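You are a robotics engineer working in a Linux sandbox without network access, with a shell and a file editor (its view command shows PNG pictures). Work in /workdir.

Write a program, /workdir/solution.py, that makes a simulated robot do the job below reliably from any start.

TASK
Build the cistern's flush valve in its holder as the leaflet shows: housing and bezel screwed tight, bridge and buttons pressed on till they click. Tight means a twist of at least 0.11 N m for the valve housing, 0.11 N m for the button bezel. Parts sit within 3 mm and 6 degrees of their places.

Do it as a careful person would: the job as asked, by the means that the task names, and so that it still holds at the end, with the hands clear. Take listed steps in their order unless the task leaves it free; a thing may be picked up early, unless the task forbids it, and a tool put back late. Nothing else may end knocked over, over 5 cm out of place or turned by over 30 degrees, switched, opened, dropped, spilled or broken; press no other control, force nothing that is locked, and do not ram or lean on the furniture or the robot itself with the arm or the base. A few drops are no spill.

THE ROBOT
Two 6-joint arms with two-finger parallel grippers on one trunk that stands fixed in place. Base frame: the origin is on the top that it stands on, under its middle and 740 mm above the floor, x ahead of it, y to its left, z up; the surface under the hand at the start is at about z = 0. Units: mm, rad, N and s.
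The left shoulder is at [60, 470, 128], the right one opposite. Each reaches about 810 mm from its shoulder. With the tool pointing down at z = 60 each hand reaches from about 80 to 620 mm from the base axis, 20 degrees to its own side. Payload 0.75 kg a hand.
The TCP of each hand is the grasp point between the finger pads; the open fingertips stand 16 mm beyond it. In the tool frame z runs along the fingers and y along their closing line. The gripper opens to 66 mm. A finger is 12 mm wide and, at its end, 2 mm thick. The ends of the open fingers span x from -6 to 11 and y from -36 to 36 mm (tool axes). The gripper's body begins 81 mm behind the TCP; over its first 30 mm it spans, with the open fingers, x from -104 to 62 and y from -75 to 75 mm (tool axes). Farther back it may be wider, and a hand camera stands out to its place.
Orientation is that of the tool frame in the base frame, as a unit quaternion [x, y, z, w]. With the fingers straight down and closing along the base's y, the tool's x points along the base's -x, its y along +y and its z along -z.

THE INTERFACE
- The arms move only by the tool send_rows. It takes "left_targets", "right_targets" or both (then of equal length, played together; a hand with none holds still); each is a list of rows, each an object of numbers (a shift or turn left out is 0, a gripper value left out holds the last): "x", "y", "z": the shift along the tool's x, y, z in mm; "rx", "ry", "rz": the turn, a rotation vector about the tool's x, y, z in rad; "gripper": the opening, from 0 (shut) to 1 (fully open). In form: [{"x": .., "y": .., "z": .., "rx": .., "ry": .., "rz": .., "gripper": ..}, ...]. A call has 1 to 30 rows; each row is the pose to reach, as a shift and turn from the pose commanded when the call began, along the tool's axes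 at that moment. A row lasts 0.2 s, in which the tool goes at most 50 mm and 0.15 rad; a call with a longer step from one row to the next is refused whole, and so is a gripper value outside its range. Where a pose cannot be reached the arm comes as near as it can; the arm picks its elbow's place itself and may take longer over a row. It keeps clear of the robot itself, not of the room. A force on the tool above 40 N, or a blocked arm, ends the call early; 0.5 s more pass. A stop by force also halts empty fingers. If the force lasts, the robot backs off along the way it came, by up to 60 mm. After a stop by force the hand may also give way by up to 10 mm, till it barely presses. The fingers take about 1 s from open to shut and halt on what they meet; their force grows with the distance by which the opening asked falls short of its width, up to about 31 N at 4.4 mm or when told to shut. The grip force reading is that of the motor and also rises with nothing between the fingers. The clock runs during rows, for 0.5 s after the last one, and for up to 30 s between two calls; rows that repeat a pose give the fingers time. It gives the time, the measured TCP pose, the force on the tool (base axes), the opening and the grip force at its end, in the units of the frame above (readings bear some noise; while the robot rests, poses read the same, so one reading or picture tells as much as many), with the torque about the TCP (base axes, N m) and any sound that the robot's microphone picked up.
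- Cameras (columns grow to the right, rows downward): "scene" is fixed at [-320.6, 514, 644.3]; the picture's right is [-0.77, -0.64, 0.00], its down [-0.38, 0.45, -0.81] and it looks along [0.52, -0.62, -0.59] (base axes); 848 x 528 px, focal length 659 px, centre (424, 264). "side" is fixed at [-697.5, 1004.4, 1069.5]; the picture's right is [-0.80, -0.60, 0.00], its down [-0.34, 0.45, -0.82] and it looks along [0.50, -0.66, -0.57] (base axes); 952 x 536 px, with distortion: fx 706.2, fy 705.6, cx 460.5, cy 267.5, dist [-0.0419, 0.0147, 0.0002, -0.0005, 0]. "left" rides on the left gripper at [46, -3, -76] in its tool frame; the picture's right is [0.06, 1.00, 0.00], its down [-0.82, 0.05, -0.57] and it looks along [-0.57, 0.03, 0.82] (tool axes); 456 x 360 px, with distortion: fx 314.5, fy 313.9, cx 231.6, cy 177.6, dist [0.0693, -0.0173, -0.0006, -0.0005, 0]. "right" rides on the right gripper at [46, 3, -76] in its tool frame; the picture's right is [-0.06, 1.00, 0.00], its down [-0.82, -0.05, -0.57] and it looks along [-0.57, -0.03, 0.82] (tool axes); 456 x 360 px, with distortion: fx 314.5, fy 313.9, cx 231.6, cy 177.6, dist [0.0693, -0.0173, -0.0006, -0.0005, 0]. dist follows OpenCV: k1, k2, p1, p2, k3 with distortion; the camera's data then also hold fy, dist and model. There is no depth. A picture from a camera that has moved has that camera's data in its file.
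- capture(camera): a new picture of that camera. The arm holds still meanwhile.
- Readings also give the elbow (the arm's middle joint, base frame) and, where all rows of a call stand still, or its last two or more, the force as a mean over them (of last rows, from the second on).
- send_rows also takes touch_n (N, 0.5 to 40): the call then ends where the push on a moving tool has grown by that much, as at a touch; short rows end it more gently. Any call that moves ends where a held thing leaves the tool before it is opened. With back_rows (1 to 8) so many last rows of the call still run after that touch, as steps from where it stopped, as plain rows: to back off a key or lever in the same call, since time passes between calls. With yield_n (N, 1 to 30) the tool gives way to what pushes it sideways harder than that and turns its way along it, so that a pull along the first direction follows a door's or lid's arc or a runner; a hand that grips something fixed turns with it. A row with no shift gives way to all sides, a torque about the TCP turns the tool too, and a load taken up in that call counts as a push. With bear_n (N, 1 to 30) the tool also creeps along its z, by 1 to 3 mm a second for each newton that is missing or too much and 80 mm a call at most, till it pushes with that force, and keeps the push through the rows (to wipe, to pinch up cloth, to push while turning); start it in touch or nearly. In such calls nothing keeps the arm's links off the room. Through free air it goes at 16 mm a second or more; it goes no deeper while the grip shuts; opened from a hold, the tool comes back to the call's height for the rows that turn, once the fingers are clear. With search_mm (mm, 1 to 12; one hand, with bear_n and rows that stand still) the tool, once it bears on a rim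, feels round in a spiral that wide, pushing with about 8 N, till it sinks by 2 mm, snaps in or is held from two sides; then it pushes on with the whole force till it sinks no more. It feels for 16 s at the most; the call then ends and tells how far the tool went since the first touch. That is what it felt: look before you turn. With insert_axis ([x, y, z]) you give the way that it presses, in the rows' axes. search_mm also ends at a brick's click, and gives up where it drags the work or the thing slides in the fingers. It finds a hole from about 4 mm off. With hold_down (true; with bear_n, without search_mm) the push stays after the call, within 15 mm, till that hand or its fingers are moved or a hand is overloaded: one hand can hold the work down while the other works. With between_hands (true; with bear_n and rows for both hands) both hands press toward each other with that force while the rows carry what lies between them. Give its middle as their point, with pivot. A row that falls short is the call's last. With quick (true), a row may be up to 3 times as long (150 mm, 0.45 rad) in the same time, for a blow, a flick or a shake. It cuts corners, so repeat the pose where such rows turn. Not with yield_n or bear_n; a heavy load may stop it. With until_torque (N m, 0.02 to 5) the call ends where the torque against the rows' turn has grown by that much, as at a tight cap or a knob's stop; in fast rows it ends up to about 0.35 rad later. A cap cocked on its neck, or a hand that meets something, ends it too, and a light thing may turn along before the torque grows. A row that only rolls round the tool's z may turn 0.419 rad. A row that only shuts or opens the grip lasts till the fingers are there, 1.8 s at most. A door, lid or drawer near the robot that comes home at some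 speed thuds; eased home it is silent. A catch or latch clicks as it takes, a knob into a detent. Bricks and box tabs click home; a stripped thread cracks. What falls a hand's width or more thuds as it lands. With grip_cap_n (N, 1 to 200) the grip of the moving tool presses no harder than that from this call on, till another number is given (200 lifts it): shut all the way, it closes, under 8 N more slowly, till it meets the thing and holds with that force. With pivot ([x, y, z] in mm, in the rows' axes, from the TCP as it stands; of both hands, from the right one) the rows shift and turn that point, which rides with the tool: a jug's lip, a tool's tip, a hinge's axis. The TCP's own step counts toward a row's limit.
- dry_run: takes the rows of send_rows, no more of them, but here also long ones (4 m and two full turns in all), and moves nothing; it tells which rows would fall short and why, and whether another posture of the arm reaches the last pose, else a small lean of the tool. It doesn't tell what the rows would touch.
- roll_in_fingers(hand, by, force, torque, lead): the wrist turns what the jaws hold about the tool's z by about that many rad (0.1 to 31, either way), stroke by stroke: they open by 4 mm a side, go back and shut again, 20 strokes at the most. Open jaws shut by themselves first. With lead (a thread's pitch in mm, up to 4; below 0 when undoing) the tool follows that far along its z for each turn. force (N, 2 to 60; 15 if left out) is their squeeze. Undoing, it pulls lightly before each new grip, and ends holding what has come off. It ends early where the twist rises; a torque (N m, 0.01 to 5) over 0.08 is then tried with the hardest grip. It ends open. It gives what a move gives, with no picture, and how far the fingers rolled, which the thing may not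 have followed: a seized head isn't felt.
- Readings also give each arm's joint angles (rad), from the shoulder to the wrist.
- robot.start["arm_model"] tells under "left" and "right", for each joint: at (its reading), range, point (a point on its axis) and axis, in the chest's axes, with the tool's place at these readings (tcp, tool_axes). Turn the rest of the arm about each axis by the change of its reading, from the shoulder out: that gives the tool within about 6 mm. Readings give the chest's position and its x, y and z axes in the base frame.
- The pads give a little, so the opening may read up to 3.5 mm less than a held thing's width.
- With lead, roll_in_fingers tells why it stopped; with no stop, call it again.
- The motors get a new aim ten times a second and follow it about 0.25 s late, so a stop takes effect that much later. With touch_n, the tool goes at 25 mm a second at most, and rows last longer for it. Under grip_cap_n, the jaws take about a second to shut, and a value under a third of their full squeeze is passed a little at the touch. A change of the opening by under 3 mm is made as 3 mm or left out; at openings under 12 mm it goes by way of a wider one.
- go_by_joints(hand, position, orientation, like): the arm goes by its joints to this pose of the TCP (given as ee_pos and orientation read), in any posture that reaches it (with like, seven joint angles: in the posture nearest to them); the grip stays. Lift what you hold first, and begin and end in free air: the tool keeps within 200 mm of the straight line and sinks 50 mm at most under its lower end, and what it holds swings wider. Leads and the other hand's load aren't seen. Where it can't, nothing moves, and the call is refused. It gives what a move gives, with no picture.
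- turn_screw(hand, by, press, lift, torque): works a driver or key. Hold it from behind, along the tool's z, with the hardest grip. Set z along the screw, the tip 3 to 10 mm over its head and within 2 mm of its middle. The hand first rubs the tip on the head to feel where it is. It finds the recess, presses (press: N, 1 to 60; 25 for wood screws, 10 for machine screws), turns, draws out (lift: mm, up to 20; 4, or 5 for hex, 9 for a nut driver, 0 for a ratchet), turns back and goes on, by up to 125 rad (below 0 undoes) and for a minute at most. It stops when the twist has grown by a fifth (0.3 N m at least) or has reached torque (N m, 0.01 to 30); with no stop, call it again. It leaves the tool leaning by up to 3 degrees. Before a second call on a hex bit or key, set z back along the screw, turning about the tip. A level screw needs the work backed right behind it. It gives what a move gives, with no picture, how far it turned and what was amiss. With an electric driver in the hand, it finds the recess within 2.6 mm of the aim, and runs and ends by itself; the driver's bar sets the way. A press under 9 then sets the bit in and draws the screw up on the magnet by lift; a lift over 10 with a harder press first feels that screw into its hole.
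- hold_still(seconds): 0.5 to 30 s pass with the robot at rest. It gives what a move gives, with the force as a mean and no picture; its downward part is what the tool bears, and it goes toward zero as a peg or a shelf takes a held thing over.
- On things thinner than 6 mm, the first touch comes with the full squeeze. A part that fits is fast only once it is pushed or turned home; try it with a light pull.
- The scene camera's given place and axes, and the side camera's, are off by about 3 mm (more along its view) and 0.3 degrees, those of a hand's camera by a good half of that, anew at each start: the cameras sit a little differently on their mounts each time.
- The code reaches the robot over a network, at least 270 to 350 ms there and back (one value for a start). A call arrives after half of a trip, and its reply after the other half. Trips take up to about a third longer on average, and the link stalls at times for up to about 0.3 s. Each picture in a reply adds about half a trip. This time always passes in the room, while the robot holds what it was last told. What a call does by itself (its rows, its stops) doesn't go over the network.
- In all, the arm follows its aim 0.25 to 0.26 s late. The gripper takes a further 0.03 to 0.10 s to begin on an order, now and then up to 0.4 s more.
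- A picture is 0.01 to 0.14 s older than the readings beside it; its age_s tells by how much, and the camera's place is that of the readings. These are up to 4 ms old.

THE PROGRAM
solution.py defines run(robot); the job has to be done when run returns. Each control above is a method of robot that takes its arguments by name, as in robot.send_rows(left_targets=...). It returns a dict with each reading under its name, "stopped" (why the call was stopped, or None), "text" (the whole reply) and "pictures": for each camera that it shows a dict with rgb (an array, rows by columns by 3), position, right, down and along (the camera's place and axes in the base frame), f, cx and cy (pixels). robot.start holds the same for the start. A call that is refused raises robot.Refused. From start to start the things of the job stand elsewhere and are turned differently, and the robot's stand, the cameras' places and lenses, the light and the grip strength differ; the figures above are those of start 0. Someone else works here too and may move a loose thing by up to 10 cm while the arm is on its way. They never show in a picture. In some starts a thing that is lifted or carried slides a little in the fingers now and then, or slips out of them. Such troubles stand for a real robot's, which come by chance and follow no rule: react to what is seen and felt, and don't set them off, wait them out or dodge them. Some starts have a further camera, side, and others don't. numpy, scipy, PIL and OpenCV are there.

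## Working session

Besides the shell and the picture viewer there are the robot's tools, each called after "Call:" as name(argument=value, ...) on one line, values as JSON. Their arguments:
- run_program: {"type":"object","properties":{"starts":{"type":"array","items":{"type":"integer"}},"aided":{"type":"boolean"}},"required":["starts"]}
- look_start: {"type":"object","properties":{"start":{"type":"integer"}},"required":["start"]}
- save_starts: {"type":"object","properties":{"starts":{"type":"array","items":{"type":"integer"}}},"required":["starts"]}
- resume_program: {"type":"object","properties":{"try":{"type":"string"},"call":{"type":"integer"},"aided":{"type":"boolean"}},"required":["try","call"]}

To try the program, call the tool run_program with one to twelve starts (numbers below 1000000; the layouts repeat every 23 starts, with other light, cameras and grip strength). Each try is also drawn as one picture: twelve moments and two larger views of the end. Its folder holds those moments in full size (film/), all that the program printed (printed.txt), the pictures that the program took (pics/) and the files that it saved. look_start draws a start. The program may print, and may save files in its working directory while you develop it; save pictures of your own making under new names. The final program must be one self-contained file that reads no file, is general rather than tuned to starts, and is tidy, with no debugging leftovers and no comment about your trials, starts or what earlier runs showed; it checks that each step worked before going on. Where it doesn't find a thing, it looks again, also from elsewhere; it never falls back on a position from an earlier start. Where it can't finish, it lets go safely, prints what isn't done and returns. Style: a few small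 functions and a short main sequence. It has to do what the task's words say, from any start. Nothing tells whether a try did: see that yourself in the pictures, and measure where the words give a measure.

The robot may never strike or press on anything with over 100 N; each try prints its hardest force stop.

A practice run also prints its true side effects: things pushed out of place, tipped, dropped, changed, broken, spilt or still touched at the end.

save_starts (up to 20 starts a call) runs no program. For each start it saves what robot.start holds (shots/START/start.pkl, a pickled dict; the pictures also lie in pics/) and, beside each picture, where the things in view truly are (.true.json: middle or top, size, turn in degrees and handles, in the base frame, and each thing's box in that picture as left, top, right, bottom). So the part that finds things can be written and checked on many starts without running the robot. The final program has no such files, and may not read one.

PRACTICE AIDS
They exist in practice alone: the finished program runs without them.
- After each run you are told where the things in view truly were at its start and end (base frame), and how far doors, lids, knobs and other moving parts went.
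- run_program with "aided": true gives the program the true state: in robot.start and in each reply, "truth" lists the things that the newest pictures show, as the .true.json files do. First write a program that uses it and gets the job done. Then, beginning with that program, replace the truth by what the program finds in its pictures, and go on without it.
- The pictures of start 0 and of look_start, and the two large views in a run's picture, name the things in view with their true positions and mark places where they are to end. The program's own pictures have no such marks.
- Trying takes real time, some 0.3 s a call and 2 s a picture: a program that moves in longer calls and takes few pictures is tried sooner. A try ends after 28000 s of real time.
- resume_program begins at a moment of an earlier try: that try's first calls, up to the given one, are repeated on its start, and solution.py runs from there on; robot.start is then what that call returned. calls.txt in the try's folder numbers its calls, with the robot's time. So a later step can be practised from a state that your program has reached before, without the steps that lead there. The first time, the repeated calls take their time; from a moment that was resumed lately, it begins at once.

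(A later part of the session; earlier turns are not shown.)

```bash
cd /workdir/runs/009_start0 && wc -l log.txt && grep -v "    mv" log.txt | cut -c1-200 | tail -n +36 | head -90; tail -12 log.txt | cut -c1-200
```

```text
164 log.txt
   ! 26 capture {'taken': ''} None
 look 26 r    
 > travel  #26 t=66
   ! 28 capture {'taken': ''} None
 look 28 r    float->loose
 > travel  #28 t=70
   ! 30 capture {'taken': ''} None
 look 30 r    
 > travel  #30 t=74
   ! 32 capture {'taken': ''} None
 look 32 r    
 > travel  #32 t=78
   ! 34 capture {'taken': ''} None
 look 34 r    
 > travel  #34 t=83
   ! 36 capture {'taken': ''} None
 look 36 r    
> take seal #36 t=86
 > choose_grip seal #36 t=86
   chosen ['left', 0, 240, 30]
 > watch  #36 t=86
  > travel  #36 t=86
 > travel  #37 t=92
   ! 39 capture {'taken': ''} None
 look 39 l seal loose 0.74/1.0/1 [-182.9 -41.3 0.1 -0.1 -0.0 89.7] true[-183 -41] z[0 18] tilt 0 yaw 4   
 > creep  #40 t=99
   ! 44 capture {'taken': ''} None
 look 44 l seal loose 0.72/0.9/1 [-182.9 -41.3 0.1 -0.1 -0.0 89.7] true[-183 -41] z[0 18] tilt 0 yaw 4   
 > steady  #44 t=103
 > creep  #44 t=103
   ! 47 capture {'taken': ''} None
 look 47 l seal loose 0.61/0.9/1 [-182.9 -41.3 0.1 -0.1 -0.0 89.7] true[-183 -41] z[0 18] tilt 0 yaw 4   
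 > grasp seal #47 t=107
   ! 50 capture {'taken': ''} None
 look 50 l seal held 0.63/0.7/0 [-180.3 -41.9 48.8 -0.6 -0.1 -29.7] grip[1.1 -0.0 1.7 0.0 -0.2] true[-181 -42] z[49 67] tilt 1 yaw 4   
> bring seal #50 t=112
 > travel  #50 t=112
   ! 52 capture {'taken': ''} None
 look 52 l seal held 0.62/0.7/0 [0.3 -2.2 92.6 0.2 0.4 29.8] grip[1.0 0.0 1.8 -0.1 -0.3] true[-0 -2] z[92 110] tilt 0 yaw 63   
   ! 53 capture {'taken': ''} None
 look 53 r seal held 0.73/0.7/0 [0.3 -2.2 92.4 0.2 0.4 29.8] grip[1.0 0.0 1.7 -0.0 -0.3] true[-0 -2] z[92 110] tilt 0 yaw 63   
 > creep  #53 t=118
   ! 56 capture {'taken': ''} None
 look 56 l seal held 0.62/0.7/0 [-1.3 0.4 85.1 0.2 -0.0 29.9] grip[1.0 0.0 1.7 -0.1 -0.3] true[-1 0] z[85 103] tilt 0 yaw 63   
   ! 57 capture {'taken': ''} None
 look 57 r seal held 0.69/0.7/0 [-1.3 0.4 85.1 0.2 -0.1 29.9] grip[1.0 0.0 1.7 -0.1 -0.3] true[-1 0] z[85 103] tilt 0 yaw 63   
 > creep  #57 t=123
 > steady  #58 t=126
   ! 60 capture {'taken': ''} None
 look 60 r seal held 0.65/0.7/1 [0.1 -0.3 80.4 0.2 0.2 30.3] grip[1.0 0.0 1.7 -0.1 -0.3] true[-0 -1] z[80 98] tilt 0 yaw 64   
 > creep  #60 t=128
  NOTE left [0.60] [-1.40 7.20 23.20]
   ! 70 capture {'taken': ''} None
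 look 70 l seal held - [1.9 0.2 38.4 -0.9 -0.1 30.0] grip[1.0 0.0 1.7 -0.1 -0.3] true[1 0] z[38 56] tilt 0 yaw 63 | low outle:0.21 
   ! 71 capture {'taken': ''} None
 look 71 r seal held - [1.8 0.2 38.5 -0.9 -0.1 30.0] grip[1.0 0.0 1.7 -0.1 -0.3] true[1 0] z[38 56] tilt 0 yaw 63   
> let_go seal #71 t=141
   ! 75 capture {'taken': ''} None
 look 75 l seal set 0.84/0.6/2 [0.5 -0.1 38.9 -0.9 -0.2 30.0] true[1 -0] z[38 56] tilt 0 yaw 62   
   ! 76 capture {'taken': ''} None
 look 76 r seal set 0.74/0.4/0 [0.6 -0.1 38.9 -0.7 -0.2 30.0] true[1 -0] z[38 56] tilt 0 yaw 62   
> take piston #76 t=149
 > choose_grip piston #76 t=149
   chosen ['left', 0, 240, 10]
 > watch  #76 t=149
 > travel  #76 t=149
   ! 79 capture {'taken': ''} None
 look 79 l piston loose 0.28/1.0/2 [-136.4 -149.3 0.1 0.1 -0.0 90.9] true[-137 -150] z[0 88] tilt 0 yaw -12   
   TROUBLE in take the piston is not where it was
Traceback (most recent call last):
  File "/workdir/dev/wrap.py", line 75, in main
    try: body(Spy(robot))
         ~~~~^^^^^^^^^^^^
  File "/workdir/dev/sol.py", line 904, in run
    arm, turn = take(world, step)
                ~~~~^^^^^^^^^^^^^
  File "/workdir/dev/wrap.py", line 64, in h
    r=g(*a,**k)
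  File "/workdir/dev/sol.py", line 826, in take
    raise Trouble(f'the {thing.name} is not where it was')
sol.Trouble: the piston is not where it was
real time 143 cpu 29
  File "/workdir/dev/wrap.py", line 75, in main
    try: body(Spy(robot))
         ~~~~^^^^^^^^^^^^
  File "/workdir/dev/sol.py", line 904, in run
    arm, turn = take(world, step)
                ~~~~^^^^^^^^^^^^^
  File "/workdir/dev/wrap.py", line 64, in h
    r=g(*a,**k)
  File "/workdir/dev/sol.py", line 826, in take
    raise Trouble(f'the {thing.name} is not where it was')
sol.Trouble: the piston is not where it was
real time 143 cpu 29
```

```bash
cd /workdir; cat dev/mk.sh; cat solution.py; wc dev/src/*.py; cat dev/src/a_geo.py dev/src/b_view.py
```

```text
#!/bin/sh
cd /workdir/dev && cat src/*.py > sol.py
import sys; sys.path.insert(0,'/workdir/dev')
import wrap, sol
def run(robot):
    del sol.STEPS[6:]
    wrap.main(robot, sol.run)
  172  1155  7956 dev/src/a_geo.py
  127   959  7020 dev/src/b_view.py
   99   487  4025 dev/src/c_filter.py
   93   532  4646 dev/src/d_arm.py
  165  1090  9511 dev/src/e_world.py
   69   427  3174 dev/src/f_plan.py
  181  1031  7801 dev/src/g_steps.py
  906  5681 44133 total
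"""Builds the cistern's flush valve in its holder, in the leaflet's order.

Every part is a small model of rings and boxes. The hand cameras fit these models to the edges
that they see, and one Kalman filter turns the fits into the places of the parts and the errors
of both arms. One hand sets a part while the other watches it. Units: mm, rad, N, N m.
"""
import itertools

import cv2
import numpy as np
from scipy.spatial.transform import Rotation

DEG = np.pi / 180


# ---------------------------------------------------------------- poses

def pose(x=0, y=0, z=0, rx=0, ry=0, rz=0):
    T = np.eye(4)
    T[:3, :3] = cv2.Rodrigues(np.array([rx, ry, rz], float))[0]
    T[:3, 3] = x, y, z
    return T


def twist(T):
    return np.r_[T[:3, 3], Rotation.from_matrix(T[:3, :3]).as_rotvec()]


inv = np.linalg.inv


def carry(T, points):
    return np.asarray(points) @ T[:3, :3].T + T[:3, 3]


def adjoint(T):
    R = T[:3, :3]
    return np.block([[R, np.cross(T[:3, 3], R.T).T], [0 * R, R]])


def norm(vectors):
    return np.sqrt(np.einsum('...i,...i', vectors, vectors))


def spread(*mm_and_degrees):
    """The covariance of a pose with these six standard deviations."""
    return np.diag(np.square(np.multiply(mm_and_degrees, [1, 1, 1, DEG, DEG, DEG])))


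# ---------------------------------------------------------------- shapes

X, Y, RADIUS, BORE, FOOT, TOP, BEVEL, X0, X1, HALF_Y = range(10)


def ring(radius, foot, top, bore=0, x=0, y=0, bevel=0, xs=(-999, 999), half_y=999):
    """An upright, perhaps hollow cylinder, cut to a range of x and y about its axis."""
    return [x, y, radius, bore, foot, top, bevel, *xs, half_y]


def box(x0, x1, y0, y1, foot, top):
    dx, dy = abs(x1 - x0) / 2, abs(y1 - y0) / 2
    return ring(1.02 * np.hypot(dx, dy), foot, top, 0, (x0 + x1) / 2, (y0 + y1) / 2, 0, (-dx, dx), dy)


def rim(solid, angles, radius, z):
    x = solid[X] + np.clip(radius * np.cos(angles), solid[X0], solid[X1])
    y = solid[Y] + np.clip(radius * np.sin(angles), -solid[HALF_Y], solid[HALF_Y])
    return np.stack(np.broadcast_arrays(x, y, z), -1).reshape(-1, 3)


def around(radius, step):
    count = max(12, int(2 * np.pi * radius / step))
    return (np.arange(count) + .5) * 2 * np.pi / count


def skin(shape, step=6):
    """Points all over the sides of a shape."""
    return np.vstack([rim(s, around(s[RADIUS], step), s[RADIUS],
                          np.linspace(s[FOOT], s[TOP], 2 + int((s[TOP] - s[FOOT]) / step))[:, None]) for s in shape])


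def distance(shape, points):
    """How near the points come to a shape, its bores taken as filled."""
    x, y, z = points[:, :1] - shape[:, X], points[:, 1:2] - shape[:, Y], points[:, 2:]
    dx = np.maximum(np.maximum(shape[:, X0] - x, x - shape[:, X1]), 0)
    side = np.maximum(np.hypot(x, y) - shape[:, RADIUS], np.hypot(dx, np.maximum(abs(y) - shape[:, HALF_Y], 0)))
    return np.hypot(side, np.maximum(np.maximum(shape[:, FOOT] - z, z - shape[:, TOP]), 0)).min(initial=999)


def edges(shape, eye, step):
    """Points and tangents along the rims and the outline of a shape as seen from the eye."""
    points, tangents = [], []
    for s in shape:
        for radius, bevel in [(s[RADIUS], s[BEVEL]), (s[BORE], 0)][:1 + (s[BORE] > 0)]:
            a = around(radius, step)
            along = rim(s, a + .01, radius, 0) - rim(s, a - .01, radius, 0)
            real = norm(along) > 1e-6
            outline = real & ((bevel == 0) | (np.cross(eye - rim(s, a, radius, 0), along)[:, 2] < 0))
            points.append(rim(s, a, radius - bevel / 2, s[TOP] - bevel / 2)[outline])
            tangents.append(along[outline])
            if s[TOP] - s[FOOT] > 1:
                points.append(rim(s, a, radius, s[FOOT])[real])
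                tangents.append(along[real])
        a = around(1, .025)
        flat = rim(s, a, s[RADIUS], eye[2]) - eye
        bearing = np.arctan2(np.cross(flat.mean(0), flat)[:, 2], flat @ flat.mean(0))
        heights = np.arange(s[FOOT] + step / 2, s[TOP] - s[BEVEL] - step / 3, step)
        points.append(rim(s, a[[bearing.argmin(), bearing.argmax()]], s[RADIUS], heights[:, None]))
        tangents.append(np.tile([0, 0, 1.], (2 * len(heights), 1)))
    tangents = np.vstack(tangents)
    return np.vstack(points), tangents / norm(tangents)[:, None]


def hidden(shape, points, eye, grow):
    """Which of the points a shape, grown by some millimetres, hides from the eye."""
    ray = (eye - points)[:, None] + 1e-9
    start = points[:, None] - shape[:, [X, Y, X]] * [1, 1, 0]
    low = np.c_[shape[:, X0], -shape[:, HALF_Y], shape[:, FOOT]] - grow
    high = np.c_[shape[:, X1], shape[:, HALF_Y], shape[:, TOP] - shape[:, BEVEL] * (grow < 0)] + grow
    ends = np.sort([(low - start) / ray, (high - start) / ray], axis=0)
    a, b, c = ((u[..., :2] * v[..., :2]).sum(2) for u, v in ((ray, ray), (ray, start), (start, start)))
    root = np.sqrt(np.maximum(b * b - a * (c - (shape[:, RADIUS] + grow) ** 2), 0))
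    enter = np.maximum(ends[0].max(2).clip(0), (-b - root) / a)
    leave = np.minimum(ends[1].min(2).clip(None, 1), (root - b) / a)
    widest = np.maximum((a * enter + 2 * b) * enter, (a * leave + 2 * b) * leave) + c
    bore = (shape[:, BORE] - grow) * (shape[:, BORE] > 0)
    return ((leave > enter) & (widest > bore ** 2) & (high[:, 2] > low[:, 2])).any(1)


def hand_shape(width):
    """The gripper in its tool frame: tapering fingers, rail, wrist and two camera blocks."""
    cuts = (0, 7, 15, 25, 37, 52, 70, 92)
    fingers = [box(max(-2 - .33 * b, -28), min(9 + .27 * b, 30), side * width / 2,
                   side * (width / 2 + min(1.5 + .44 * b, 27)), TIP - b, TIP - a)
               for a, b in zip(cuts, cuts[1:]) for side in (-1, 1)]
    return np.array(fingers + [box(-22, 22, -75, 75, -112, -75), box(-38, 32, -32, 32, -225, -80),
                               box(20, 62, -14, 14, -100, -74), box(-106, -35, -23, 23, -140, -81)])


def finger_corners(width, side):
    """The corners of a finger's outline as its own hand's camera sees it."""
    corners = np.array([[-25.1, 6.5, -50], [-1.5, 0, 15.9], [8.7, .2, 16.2], [17.4, 22.6, -30]])
    return (corners + [0, width / 2, 0]) * [1, side, 1]


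TIP, OPEN = 16, 66
ROD = [ring(3.95, 0, 32.9), ring(6.45, 32.9, 43.5)]
SHAPES = {name: np.array(solids, float) for name, solids in {
    'holder': [box(-56, 56, -56, 56, 0, 27.5)] + [ring(3.3, 27.5, 28, x=x, y=y) for x in (-46, 46) for y in (-46, 46)],
    'outlet': [ring(39.5, 27.5, 31.9), ring(41, 31.9, 37.6), ring(32.9, 37.6, 48.9, 29.2),
               ring(3.85, 37.6, 78, bevel=2), ring(16.05, 32, 57.1, 12.6, x=54), ring(15, 34.5, 35, x=54),
               ring(7, 32, 78, x=-52, bevel=1), ring(3.5, 78, 158.7, x=-52, bevel=2)],
    'seal': [ring(24.5, 0, 3.1), ring(8.8, 3.1, 17.1, 4.05)],
    'piston': [ring(20, 0, 2.8), ring(9.35, 2.8, 25.2), ring(21.75, 25.2, 63.6, bevel=2.7), ring(7.5, 63.6, 87.2)],
    'housing': [ring(29.2, 0, 13.9, 26.3), ring(29.1, 39.4, 109, 26.3)],
    'tube': [ring(12.25, 0, 109.6, 9.8)],
    'float': [ring(15.7, 1.2, 34.6, 3.6)],
    'collar': [ring(9.7, 0, 12.8, 3.6)],
    'bridge': [ring(32.5, 0, 11.6), ring(24.85, 11.6, 21.8), ring(20.7, 21.8, 33.4, 17.8),
               ring(7.6, 19.8, 33.3, 4, x=10), ring(7.6, 19.8, 33.3, 4, x=-10),
               ring(16.4, .7, 11.6, 13.2, x=54), ring(9, .2, 11.7, 3.6, x=-52)],
    'first rod': ROD,
    'second rod': ROD,
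    'bezel': [ring(24.8, 0, 41.4, 21.7), ring(27.5, 41.4, 43.6, 21.7, bevel=1.5)],
    'large button': [ring(20.8, 0, 21.5, xs=(-2.6, 999)), ring(4.4, 21.5, 21.6, x=10)],
    'small button': [ring(20.7, 0, 21.1, xs=(-999, -3.4), half_y=20.4), ring(2.1, 21.1, 21.2, x=-10)],
}.items()}
# Of the coloured parts: the range of hue in degrees and the least chroma.
HUES = {'seal': (18, 44, .35), 'float': (52, 73, .42), 'first rod': (75, 100, .24), 'second rod': (75, 100, .24),
        'collar': (125, 182, .18), 'small button': (186, 220, .18), 'piston': (220, 256, .18)}


# ---------------------------------------------------------------- pictures

def camera_pose(picture):
    u, _, v = np.linalg.svd(np.c_[picture['right'], picture['down'], picture['along']])
    return pose(*picture['position'], *Rotation.from_matrix(u @ v).as_rotvec())


def blur(image, sigma):
    return cv2.GaussianBlur(image.astype(np.float32), (0, 0), sigma)


def sample(image, pixels):
    pixels = pixels.astype(np.float32)
    return cv2.remap(image, pixels[..., 0], pixels[..., 1], cv2.INTER_LINEAR, borderMode=cv2.BORDER_REPLICATE)


class View:
    """A hand camera's picture as brightness and two colour differences, on a log scale."""

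    def __init__(self, picture):
        self.lens = picture
        opponents = np.float32([[.33, .33, .33], [1, -1, 0], [.5, .5, -1]])
        self.image = blur(np.log(np.asarray(picture['rgb']) + 20.), .6) @ opponents.T
        self.free = np.ones(self.image.shape[:2], np.uint8)
        self.chroma, self.hue = cv2.cartToPolar(*cv2.split(blur(self.image, 1))[1:], angleInDegrees=True)
        dx, dy = cv2.Sobel(self.image, -1, 1, 0) / 8, cv2.Sobel(self.image, -1, 0, 1) / 8
        slopes = np.array([norm(dx * np.cos(a) + dy * np.sin(a)) for a in np.arange(8) * np.pi / 8])
        slopes = np.maximum(slopes - 1.5 * np.roll(slopes, 4, axis=0), 0)
        self.edge_maps = np.array([blur(s / (s + .03), 1.3) for s in slopes])

    def project(self, points):
        c = self.lens
        x, y = (points[:, :2] / np.maximum(points[:, 2:], 1)).T
        k1, k2, p1, p2, _ = c.get('dist', [0] * 5)
        r = np.minimum(x * x + y * y, 1.5)
        scale = 1 + k1 * r + k2 * r * r + 2 * p1 * y + 2 * p2 * x
        return np.c_[c['cx'] + c['f'] * (x * scale + p2 * r), c['cy'] + c.get('fy', c['f']) * (y * scale + p1 * r)] - .5

    def inside(self, pixels):
        """Which pixels lie in the picture and beside the fingers."""
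        within = (pixels > 2).all(1) & (pixels < np.array(self.free.shape[::-1]) - 3).all(1)
        u, v = (pixels * within[:, None]).astype(int).T
        return within & (self.free[v, u] > 0)

    def mask_fingers(self, tool, width):
        for side in (-1, 1):
            a, b, c, d = self.project(carry(tool, finger_corners(width, side)))
            far = c + 4 * (d - c)
            corners = np.int32([[a, b, c, far, [far[0], a[1]]]])
            cv2.fillPoly(self.free, corners, 0)
            cv2.polylines(self.free, corners, True, 0, 7)

    def colour(self, name):
        """Where the picture has a colour that this thing may have."""
        low, high, least = HUES.get(name, (49, 73, 0))
        fits = (low < self.hue) & (self.hue < high) & (self.chroma > least)
        if name == 'large button':
            fits = (self.chroma < .23) & (self.image[..., 0] > np.median(self.image[self.free > 0, 0]) - .4)
        elif name not in HUES:
            fits = (self.chroma < .2 + .2 * fits) | (name == 'holder')
        return np.uint8(fits) & self.free

    def likely(self, name):
        """Where an edge of this thing may lie."""
        return blur(cv2.dilate(self.colour(name), np.ones((5, 5) if name in HUES else (3, 3))), 1)

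    def outline(self, shape, T, others=()):
        """The visible edge points of a shape at T, their tangents, and the share that is in view."""
        eye = inv(T)[:3, 3]
        points, tangents = edges(shape, eye, np.clip(3 * norm(eye) / self.lens['f'], 1.2, 3))
        facing = ~hidden(shape, points, eye, -.3)
        seen = carry(T, points)
        keep = facing & (seen[:, 2] > 20) & self.inside(self.project(seen))
        for other, place in others:
            keep[keep] = ~hidden(other, carry(inv(place), seen[keep]), inv(place)[:3, 3], 1)
        return points[keep], tangents[keep], keep.sum() / max(facing.sum(), 1)

    def normals(self, T, points, tangents):
        """The edge points' pixels, their normals, and how they move along these with the pose."""
        pixels = self.project(carry(T, points))
        slope = np.stack([self.project(carry(T, points + step)) - pixels for step in np.eye(3) / 100], 2) * 100
        normals = np.einsum('nij,nj->ni', slope, tangents)[:, ::-1] * [1, -1]
        normals /= norm(normals)[:, None] + 1e-9
        shift = np.einsum('ni,nij->nj', normals, slope)
        return pixels, normals, np.c_[shift, np.cross(points, shift)]

    def slide(self, T, points, tangents, likely, reach):
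        """Turns the line of sight to the best match within so many pixels; gives its score too."""
        pixels, normals, _ = self.normals(T, points, tangents)
        kinds = np.round(np.arctan2(normals[:, 1], normals[:, 0]) * 8 / np.pi).astype(int) % 8
        size = (2 * reach + 1,) * 2
        votes = sum(cv2.getRectSubPix(self.edge_maps[k], size, tuple(p)) * cv2.getRectSubPix(likely, size, tuple(p))
                    for k, p in zip(kinds, pixels))
        _, best, _, found = cv2.minMaxLoc(votes)
        here = np.r_[pixels.mean(0) - [self.lens['cx'], self.lens['cy']], self.lens['f']]
        there = here + [found[0] - reach, found[1] - reach, 0]
        return best / (len(points) + 10), pose(0, 0, 0, *np.cross(here / norm(here), there / norm(there))) @ T

    def nearest_edges(self, pixels, normals, likely, sigma):
        """How far along its normal each point's edge lies in the picture, and how clear it is."""
        steps = np.arange(-.5, 2 * np.ceil(2.5 * sigma + 1) + .6, .5) - np.ceil(2.5 * sigma + 1)
        lines = pixels[:, None] + steps[:, None] * normals[:, None]
        left, middle, right = (sample(self.image, lines + k * normals[:, None, ::-1] * [1, -1]) for k in (-1.2, 0, 1.2))
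        profile, askew = (left + middle + right) / 3, norm(left - right)[:, 2:-2]
        slope = norm(profile[:, 2:] - profile[:, :-2]) + 1e-6
        a, b, c = slope[:, :-2], slope[:, 1:-1], slope[:, 2:]
        peak = (b > a) & (b >= c)
        offsets = steps[2:-2] + peak * .25 * (a - c) / np.minimum(a - 2 * b + c, -1e-6)
        weights = peak * b * b / (b * b + askew ** 2 + .03 ** 2) * (b / b.max(1, keepdims=True)) ** .3
        weights = weights * np.exp(-.5 * (offsets / sigma) ** 2) * sample(likely, lines[:, 2:-2])
        return (weights * offsets).sum(1) / (weights.sum(1) + 1e-9), weights.max(1)

    def fit(self, outline, T, expected, doubt, likely, sigma):
        """Fits an outline from T on; gives a score, the pose and the information that it adds."""
        prior = inv(doubt)
        for turn, sigma in enumerate(np.r_[np.geomspace(sigma, .8, 8), .8]):
            if turn % 5 == 0:
                points, tangents, _ = outline(T)
            if len(points) < 8:
                return 0, T, 0 * prior
            pixels, normals, J = self.normals(T, points, tangents)
            offsets, clear = self.nearest_edges(pixels, normals, likely, sigma)
            weighted = J.T * clear / (clear + .25) / (2 * sigma) ** 2
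            T = T @ pose(*np.linalg.solve(weighted @ J + prior, weighted @ offsets - prior @ twist(inv(expected) @ T)))
        return clear.mean(), T, weighted @ J
```

```bash
cd /workdir; cat dev/src/c_filter.py dev/src/d_arm.py
```

```text
# ---------------------------------------------------------------- what is known, and how well

class Link:
    """A rigid link whose pose on its parent has six error states in the filter."""

    def __init__(self, belief, T, doubt, parent=None):
        self.belief, self.states = belief, slice(6 * len(belief.links), 6 * len(belief.links) + 6)
        belief.links.append(self)
        belief.doubt = np.pad(belief.doubt, (0, 6))
        self.put(T, doubt, parent)

    def put(self, T, doubt, parent=None):
        self.T, self.parent = T, parent
        self.belief.doubt[self.states] = self.belief.doubt[:, self.states] = 0
        self.loosen(doubt)

    def loosen(self, doubt):
        self.belief.doubt[self.states, self.states] += doubt

    def correct(self, change):
        self.T = self.T @ pose(*change)

    def locate(self):
        """The pose in the base frame, and its twist for a unit of each error state."""
        T, twists = self.parent.locate() if self.parent else (np.eye(4), np.zeros((6, len(self.belief.doubt))))
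        twists[:, self.states] = adjoint(T @ self.T)
        return T @ self.T, twists

    @property
    def place(self):
        return self.locate()[0]


class Joints(Link):
    """An arm's six joints; the error states are the offsets of their readings."""
    read = offset = np.zeros(6)

    def correct(self, change):
        self.offset = self.offset + change

    def locate(self):
        T, twists = self.parent.locate()
        frames = [T @ F for F in chain(self.read + self.offset)]
        twists[:, self.states] = joint_twists(frames, np.zeros(3))
        return frames[-1], twists


class Belief:
    """The Kalman filter over all links."""

    def __init__(self):
        self.links, self.doubt = [], np.zeros((0, 0))

    def between(self, frame, link):
        """The pose of a link in another's frame, its covariance, and its slope in the states."""
        (A, a), (B, b) = frame.locate(), link.locate()
        slope = adjoint(inv(B)) @ (b - a)
        return inv(A) @ B, slope @ self.doubt @ slope.T + spread(.1, .1, .1, .1, .1, .1), slope

    def update(self, frame, link, fitted, information):
        expected, doubt, slope = self.between(frame, link)
        gain = self.doubt @ slope.T
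        change = gain @ np.linalg.solve(doubt, twist(inv(expected) @ fitted))
        self.doubt -= gain @ information @ inv(np.eye(6) + doubt @ information) @ gain.T
        self.doubt = (self.doubt + self.doubt.T) / 2
        for each in self.links:
            each.correct(change[each.states])


# ---------------------------------------------------------------- the arms

UPPER_ARM, ELBOW_BEND, FOREARM, WRIST = 305.85, .19595, 300, 199.7
LOW = np.array([-3.05, -1.81, .5, -1.8, .25, -2.95])
HIGH = np.array([3.05, 1.2, 2.75, 1.8, 2.16, 2.95])


def chain(q):
    """The frames of the six joints from the shoulder; the last is the tool's."""
    steps = [pose(rz=q[0]), pose(ry=q[1]),
             pose(UPPER_ARM * np.sin(ELBOW_BEND), 0, UPPER_ARM * np.cos(ELBOW_BEND), ry=q[2]),
             pose(z=FOREARM, rz=q[3]), pose(ry=q[4]), pose(z=WRIST, rz=q[5])]
    return list(itertools.accumulate(steps, np.matmul))


def joint_twists(frames, point):
    axes = np.array([F[:3, axis] for F, axis in zip(frames, (2, 1, 1, 2, 1, 2))])
    return np.c_[np.cross(axes, point - np.array(frames)[:, :3, 3]), axes].T


def angles(T):
    """The joint angles, elbow up, for a tool pose; out of reach, those of the stretched arm."""
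    x, y, z = wrist = T[:3, 3] - WRIST * T[:3, 2]
    bend = np.arccos(np.clip((wrist @ wrist - UPPER_ARM ** 2 - FOREARM ** 2) / (2 * UPPER_ARM * FOREARM), -1, 1))
    lean = np.arctan2(np.hypot(x, y), z) - np.arctan2(FOREARM * np.sin(bend), UPPER_ARM + FOREARM * np.cos(bend))
    R = pose(ry=-lean - bend) @ pose(rz=-np.arctan2(y, x)) @ T
    return np.array([np.arctan2(y, x), lean - ELBOW_BEND, bend + ELBOW_BEND, np.arctan2(R[1, 2], R[0, 2]),
                     np.arccos(np.clip(R[2, 2], -1, 1)), np.arctan2(R[2, 1], -R[2, 0])])


STIFFNESS = np.array([200, 160, 130, 35, 65, 15])
FRICTION = np.array([[-.25, -2.5, -1.25, -.11, -.23, -.04], [.25, 1.4, 1, .11, .23, .04]])
SHAKE = spread(.25, .25, .25, .08, .08, .08)


class Trouble(Exception):
    """A step has not worked."""


class Arm:
    """One arm: where it truly is, and moves that allow for the friction in its soft joints."""

    def __init__(self, robot, belief, side):
        model, chest = robot.start['arm_model'][side], pose(*np.round(robot.start['chest position']))
        self.robot, self.side, self.shoulder = robot, side, chest @ pose(*model['point'][1])
        tool = chest @ pose(*model['tcp'], *Rotation.from_matrix(np.transpose(model['tool_axes'])).as_rotvec())
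        self.mount = inv(tool) @ camera_pose(robot.start['pictures'][side])
        self.base = Link(belief, self.shoulder, spread(4, 4, 4, .4, .4, .4))
        self.joints = Joints(belief, None, np.diag(np.repeat([.4 * DEG, 2.5 * DEG], 3) ** 2), self.base)
        self.tool = Link(belief, pose(), SHAKE, self.joints)
        self.camera = Link(belief, self.mount, spread(1.5, 2.5, 2.5, .17, .17, .17), self.tool)
        self.load = None
        self.read(robot.start)

    def read(self, reply):
        self.reply, self.width = reply, reply[self.side + '_width']
        turn = Rotation.from_quat(reply[self.side + '_orientation']).as_rotvec()
        self.joints.read = angles(inv(self.shoulder) @ pose(*reply[self.side + '_ee_pos'], *turn))
        self.force = np.array(reply[self.side + '_ft_force'])
        frames = chain(self.joints.read)
        self.torque = -np.r_[self.force / 1000, reply[self.side + '_moment']] @ joint_twists(frames, frames[4][:3, 3])

    def solve(self, T):
        """The joint readings at which the tool is truly at T."""
        return angles(inv(self.base.T) @ T) - self.joints.offset

    def tool_at(self, q):
        return self.base.T @ chain(q + self.joints.offset)[-1]

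    def reaches(self, T):
        q = self.solve(T)
        return ((LOW < q) & (q < HIGH)).all()

    def polar(self, bearing, reach, z, tilt):
        """A tool pose in the arm's plane; bearing and outward tilt are in degrees."""
        x, y = self.shoulder[:2, 3]
        return pose(x, y, z, rz=-np.sign(y) * bearing * DEG) @ pose(reach, ry=np.pi - tilt * DEG)

    def send(self, changes, width=None, **options):
        """Sends rows that change the joints' aim by these amounts."""
        aim = self.joints.read + self.torque / STIFFNESS
        origin = inv(chain(aim)[-1])
        rows = [dict(zip(('x', 'y', 'z', 'rx', 'ry', 'rz'), twist(origin @ chain(aim + c)[-1]).tolist())) for c in changes]
        if width is not None:
            rows[0]['gripper'] = float(np.clip(width / OPEN, 0, 1))
        self.read(self.robot.send_rows(**{self.side + '_targets': rows}, **options))
        self.tool.put(pose(), SHAKE, self.joints)
        if self.load and self.width < self.load.width - 6:
            raise Trouble(f'the {self.load.name} has slipped out of the fingers')

    def follow(self, path, **options):
        """Goes through these joint readings, leading each joint by what its friction holds back."""
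        for first in range(0, len(path), 30):
            last, torque, changes = self.joints.read, self.torque, []
            for q in path[first:first + 30]:
                torque = np.clip(torque + 4 * STIFFNESS * (q - last), np.minimum(FRICTION[0], torque), np.maximum(FRICTION[1], torque))
                changes.append(q - self.joints.read + (torque - self.torque) / STIFFNESS)
                last = q
            self.send(changes, **options)
            if self.reply['stopped']:
                raise Trouble(f"the {self.side} arm was stopped: {self.reply['stopped']}")

    def line(self, goal, share=1., step=12, **options):
        """Goes straight towards a tool pose."""
        start = self.tool_at(self.joints.read)
        way = twist(inv(self.tool.place) @ goal) * share
        count = int(3 + norm(way[:3]) / step + norm(way[3:]) / .1)
        self.follow([self.solve(start @ pose(*way * (i + 1) / count)) for i in range(count)], **options)

    def grip(self, width, force=200):
        self.send([np.zeros(6)] * 3, width, grip_cap_n=force)


def joint_path(corners):
    """Row-sized steps along straight lines between sets of joint angles."""
    path = []
    for a, b in itertools.pairwise(corners):
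        way = [joint_twists(frames, frames[-1][:3, 3]) @ (b - a) for frames in map(chain, (a, (a + b) / 2, b))]
        count = 2 + int(max(max(norm(w[:3]) / 25, norm(w[3:]) / .11) for w in way))
        path += list(np.linspace(a, b, count + 1)[1:])
    return path
```

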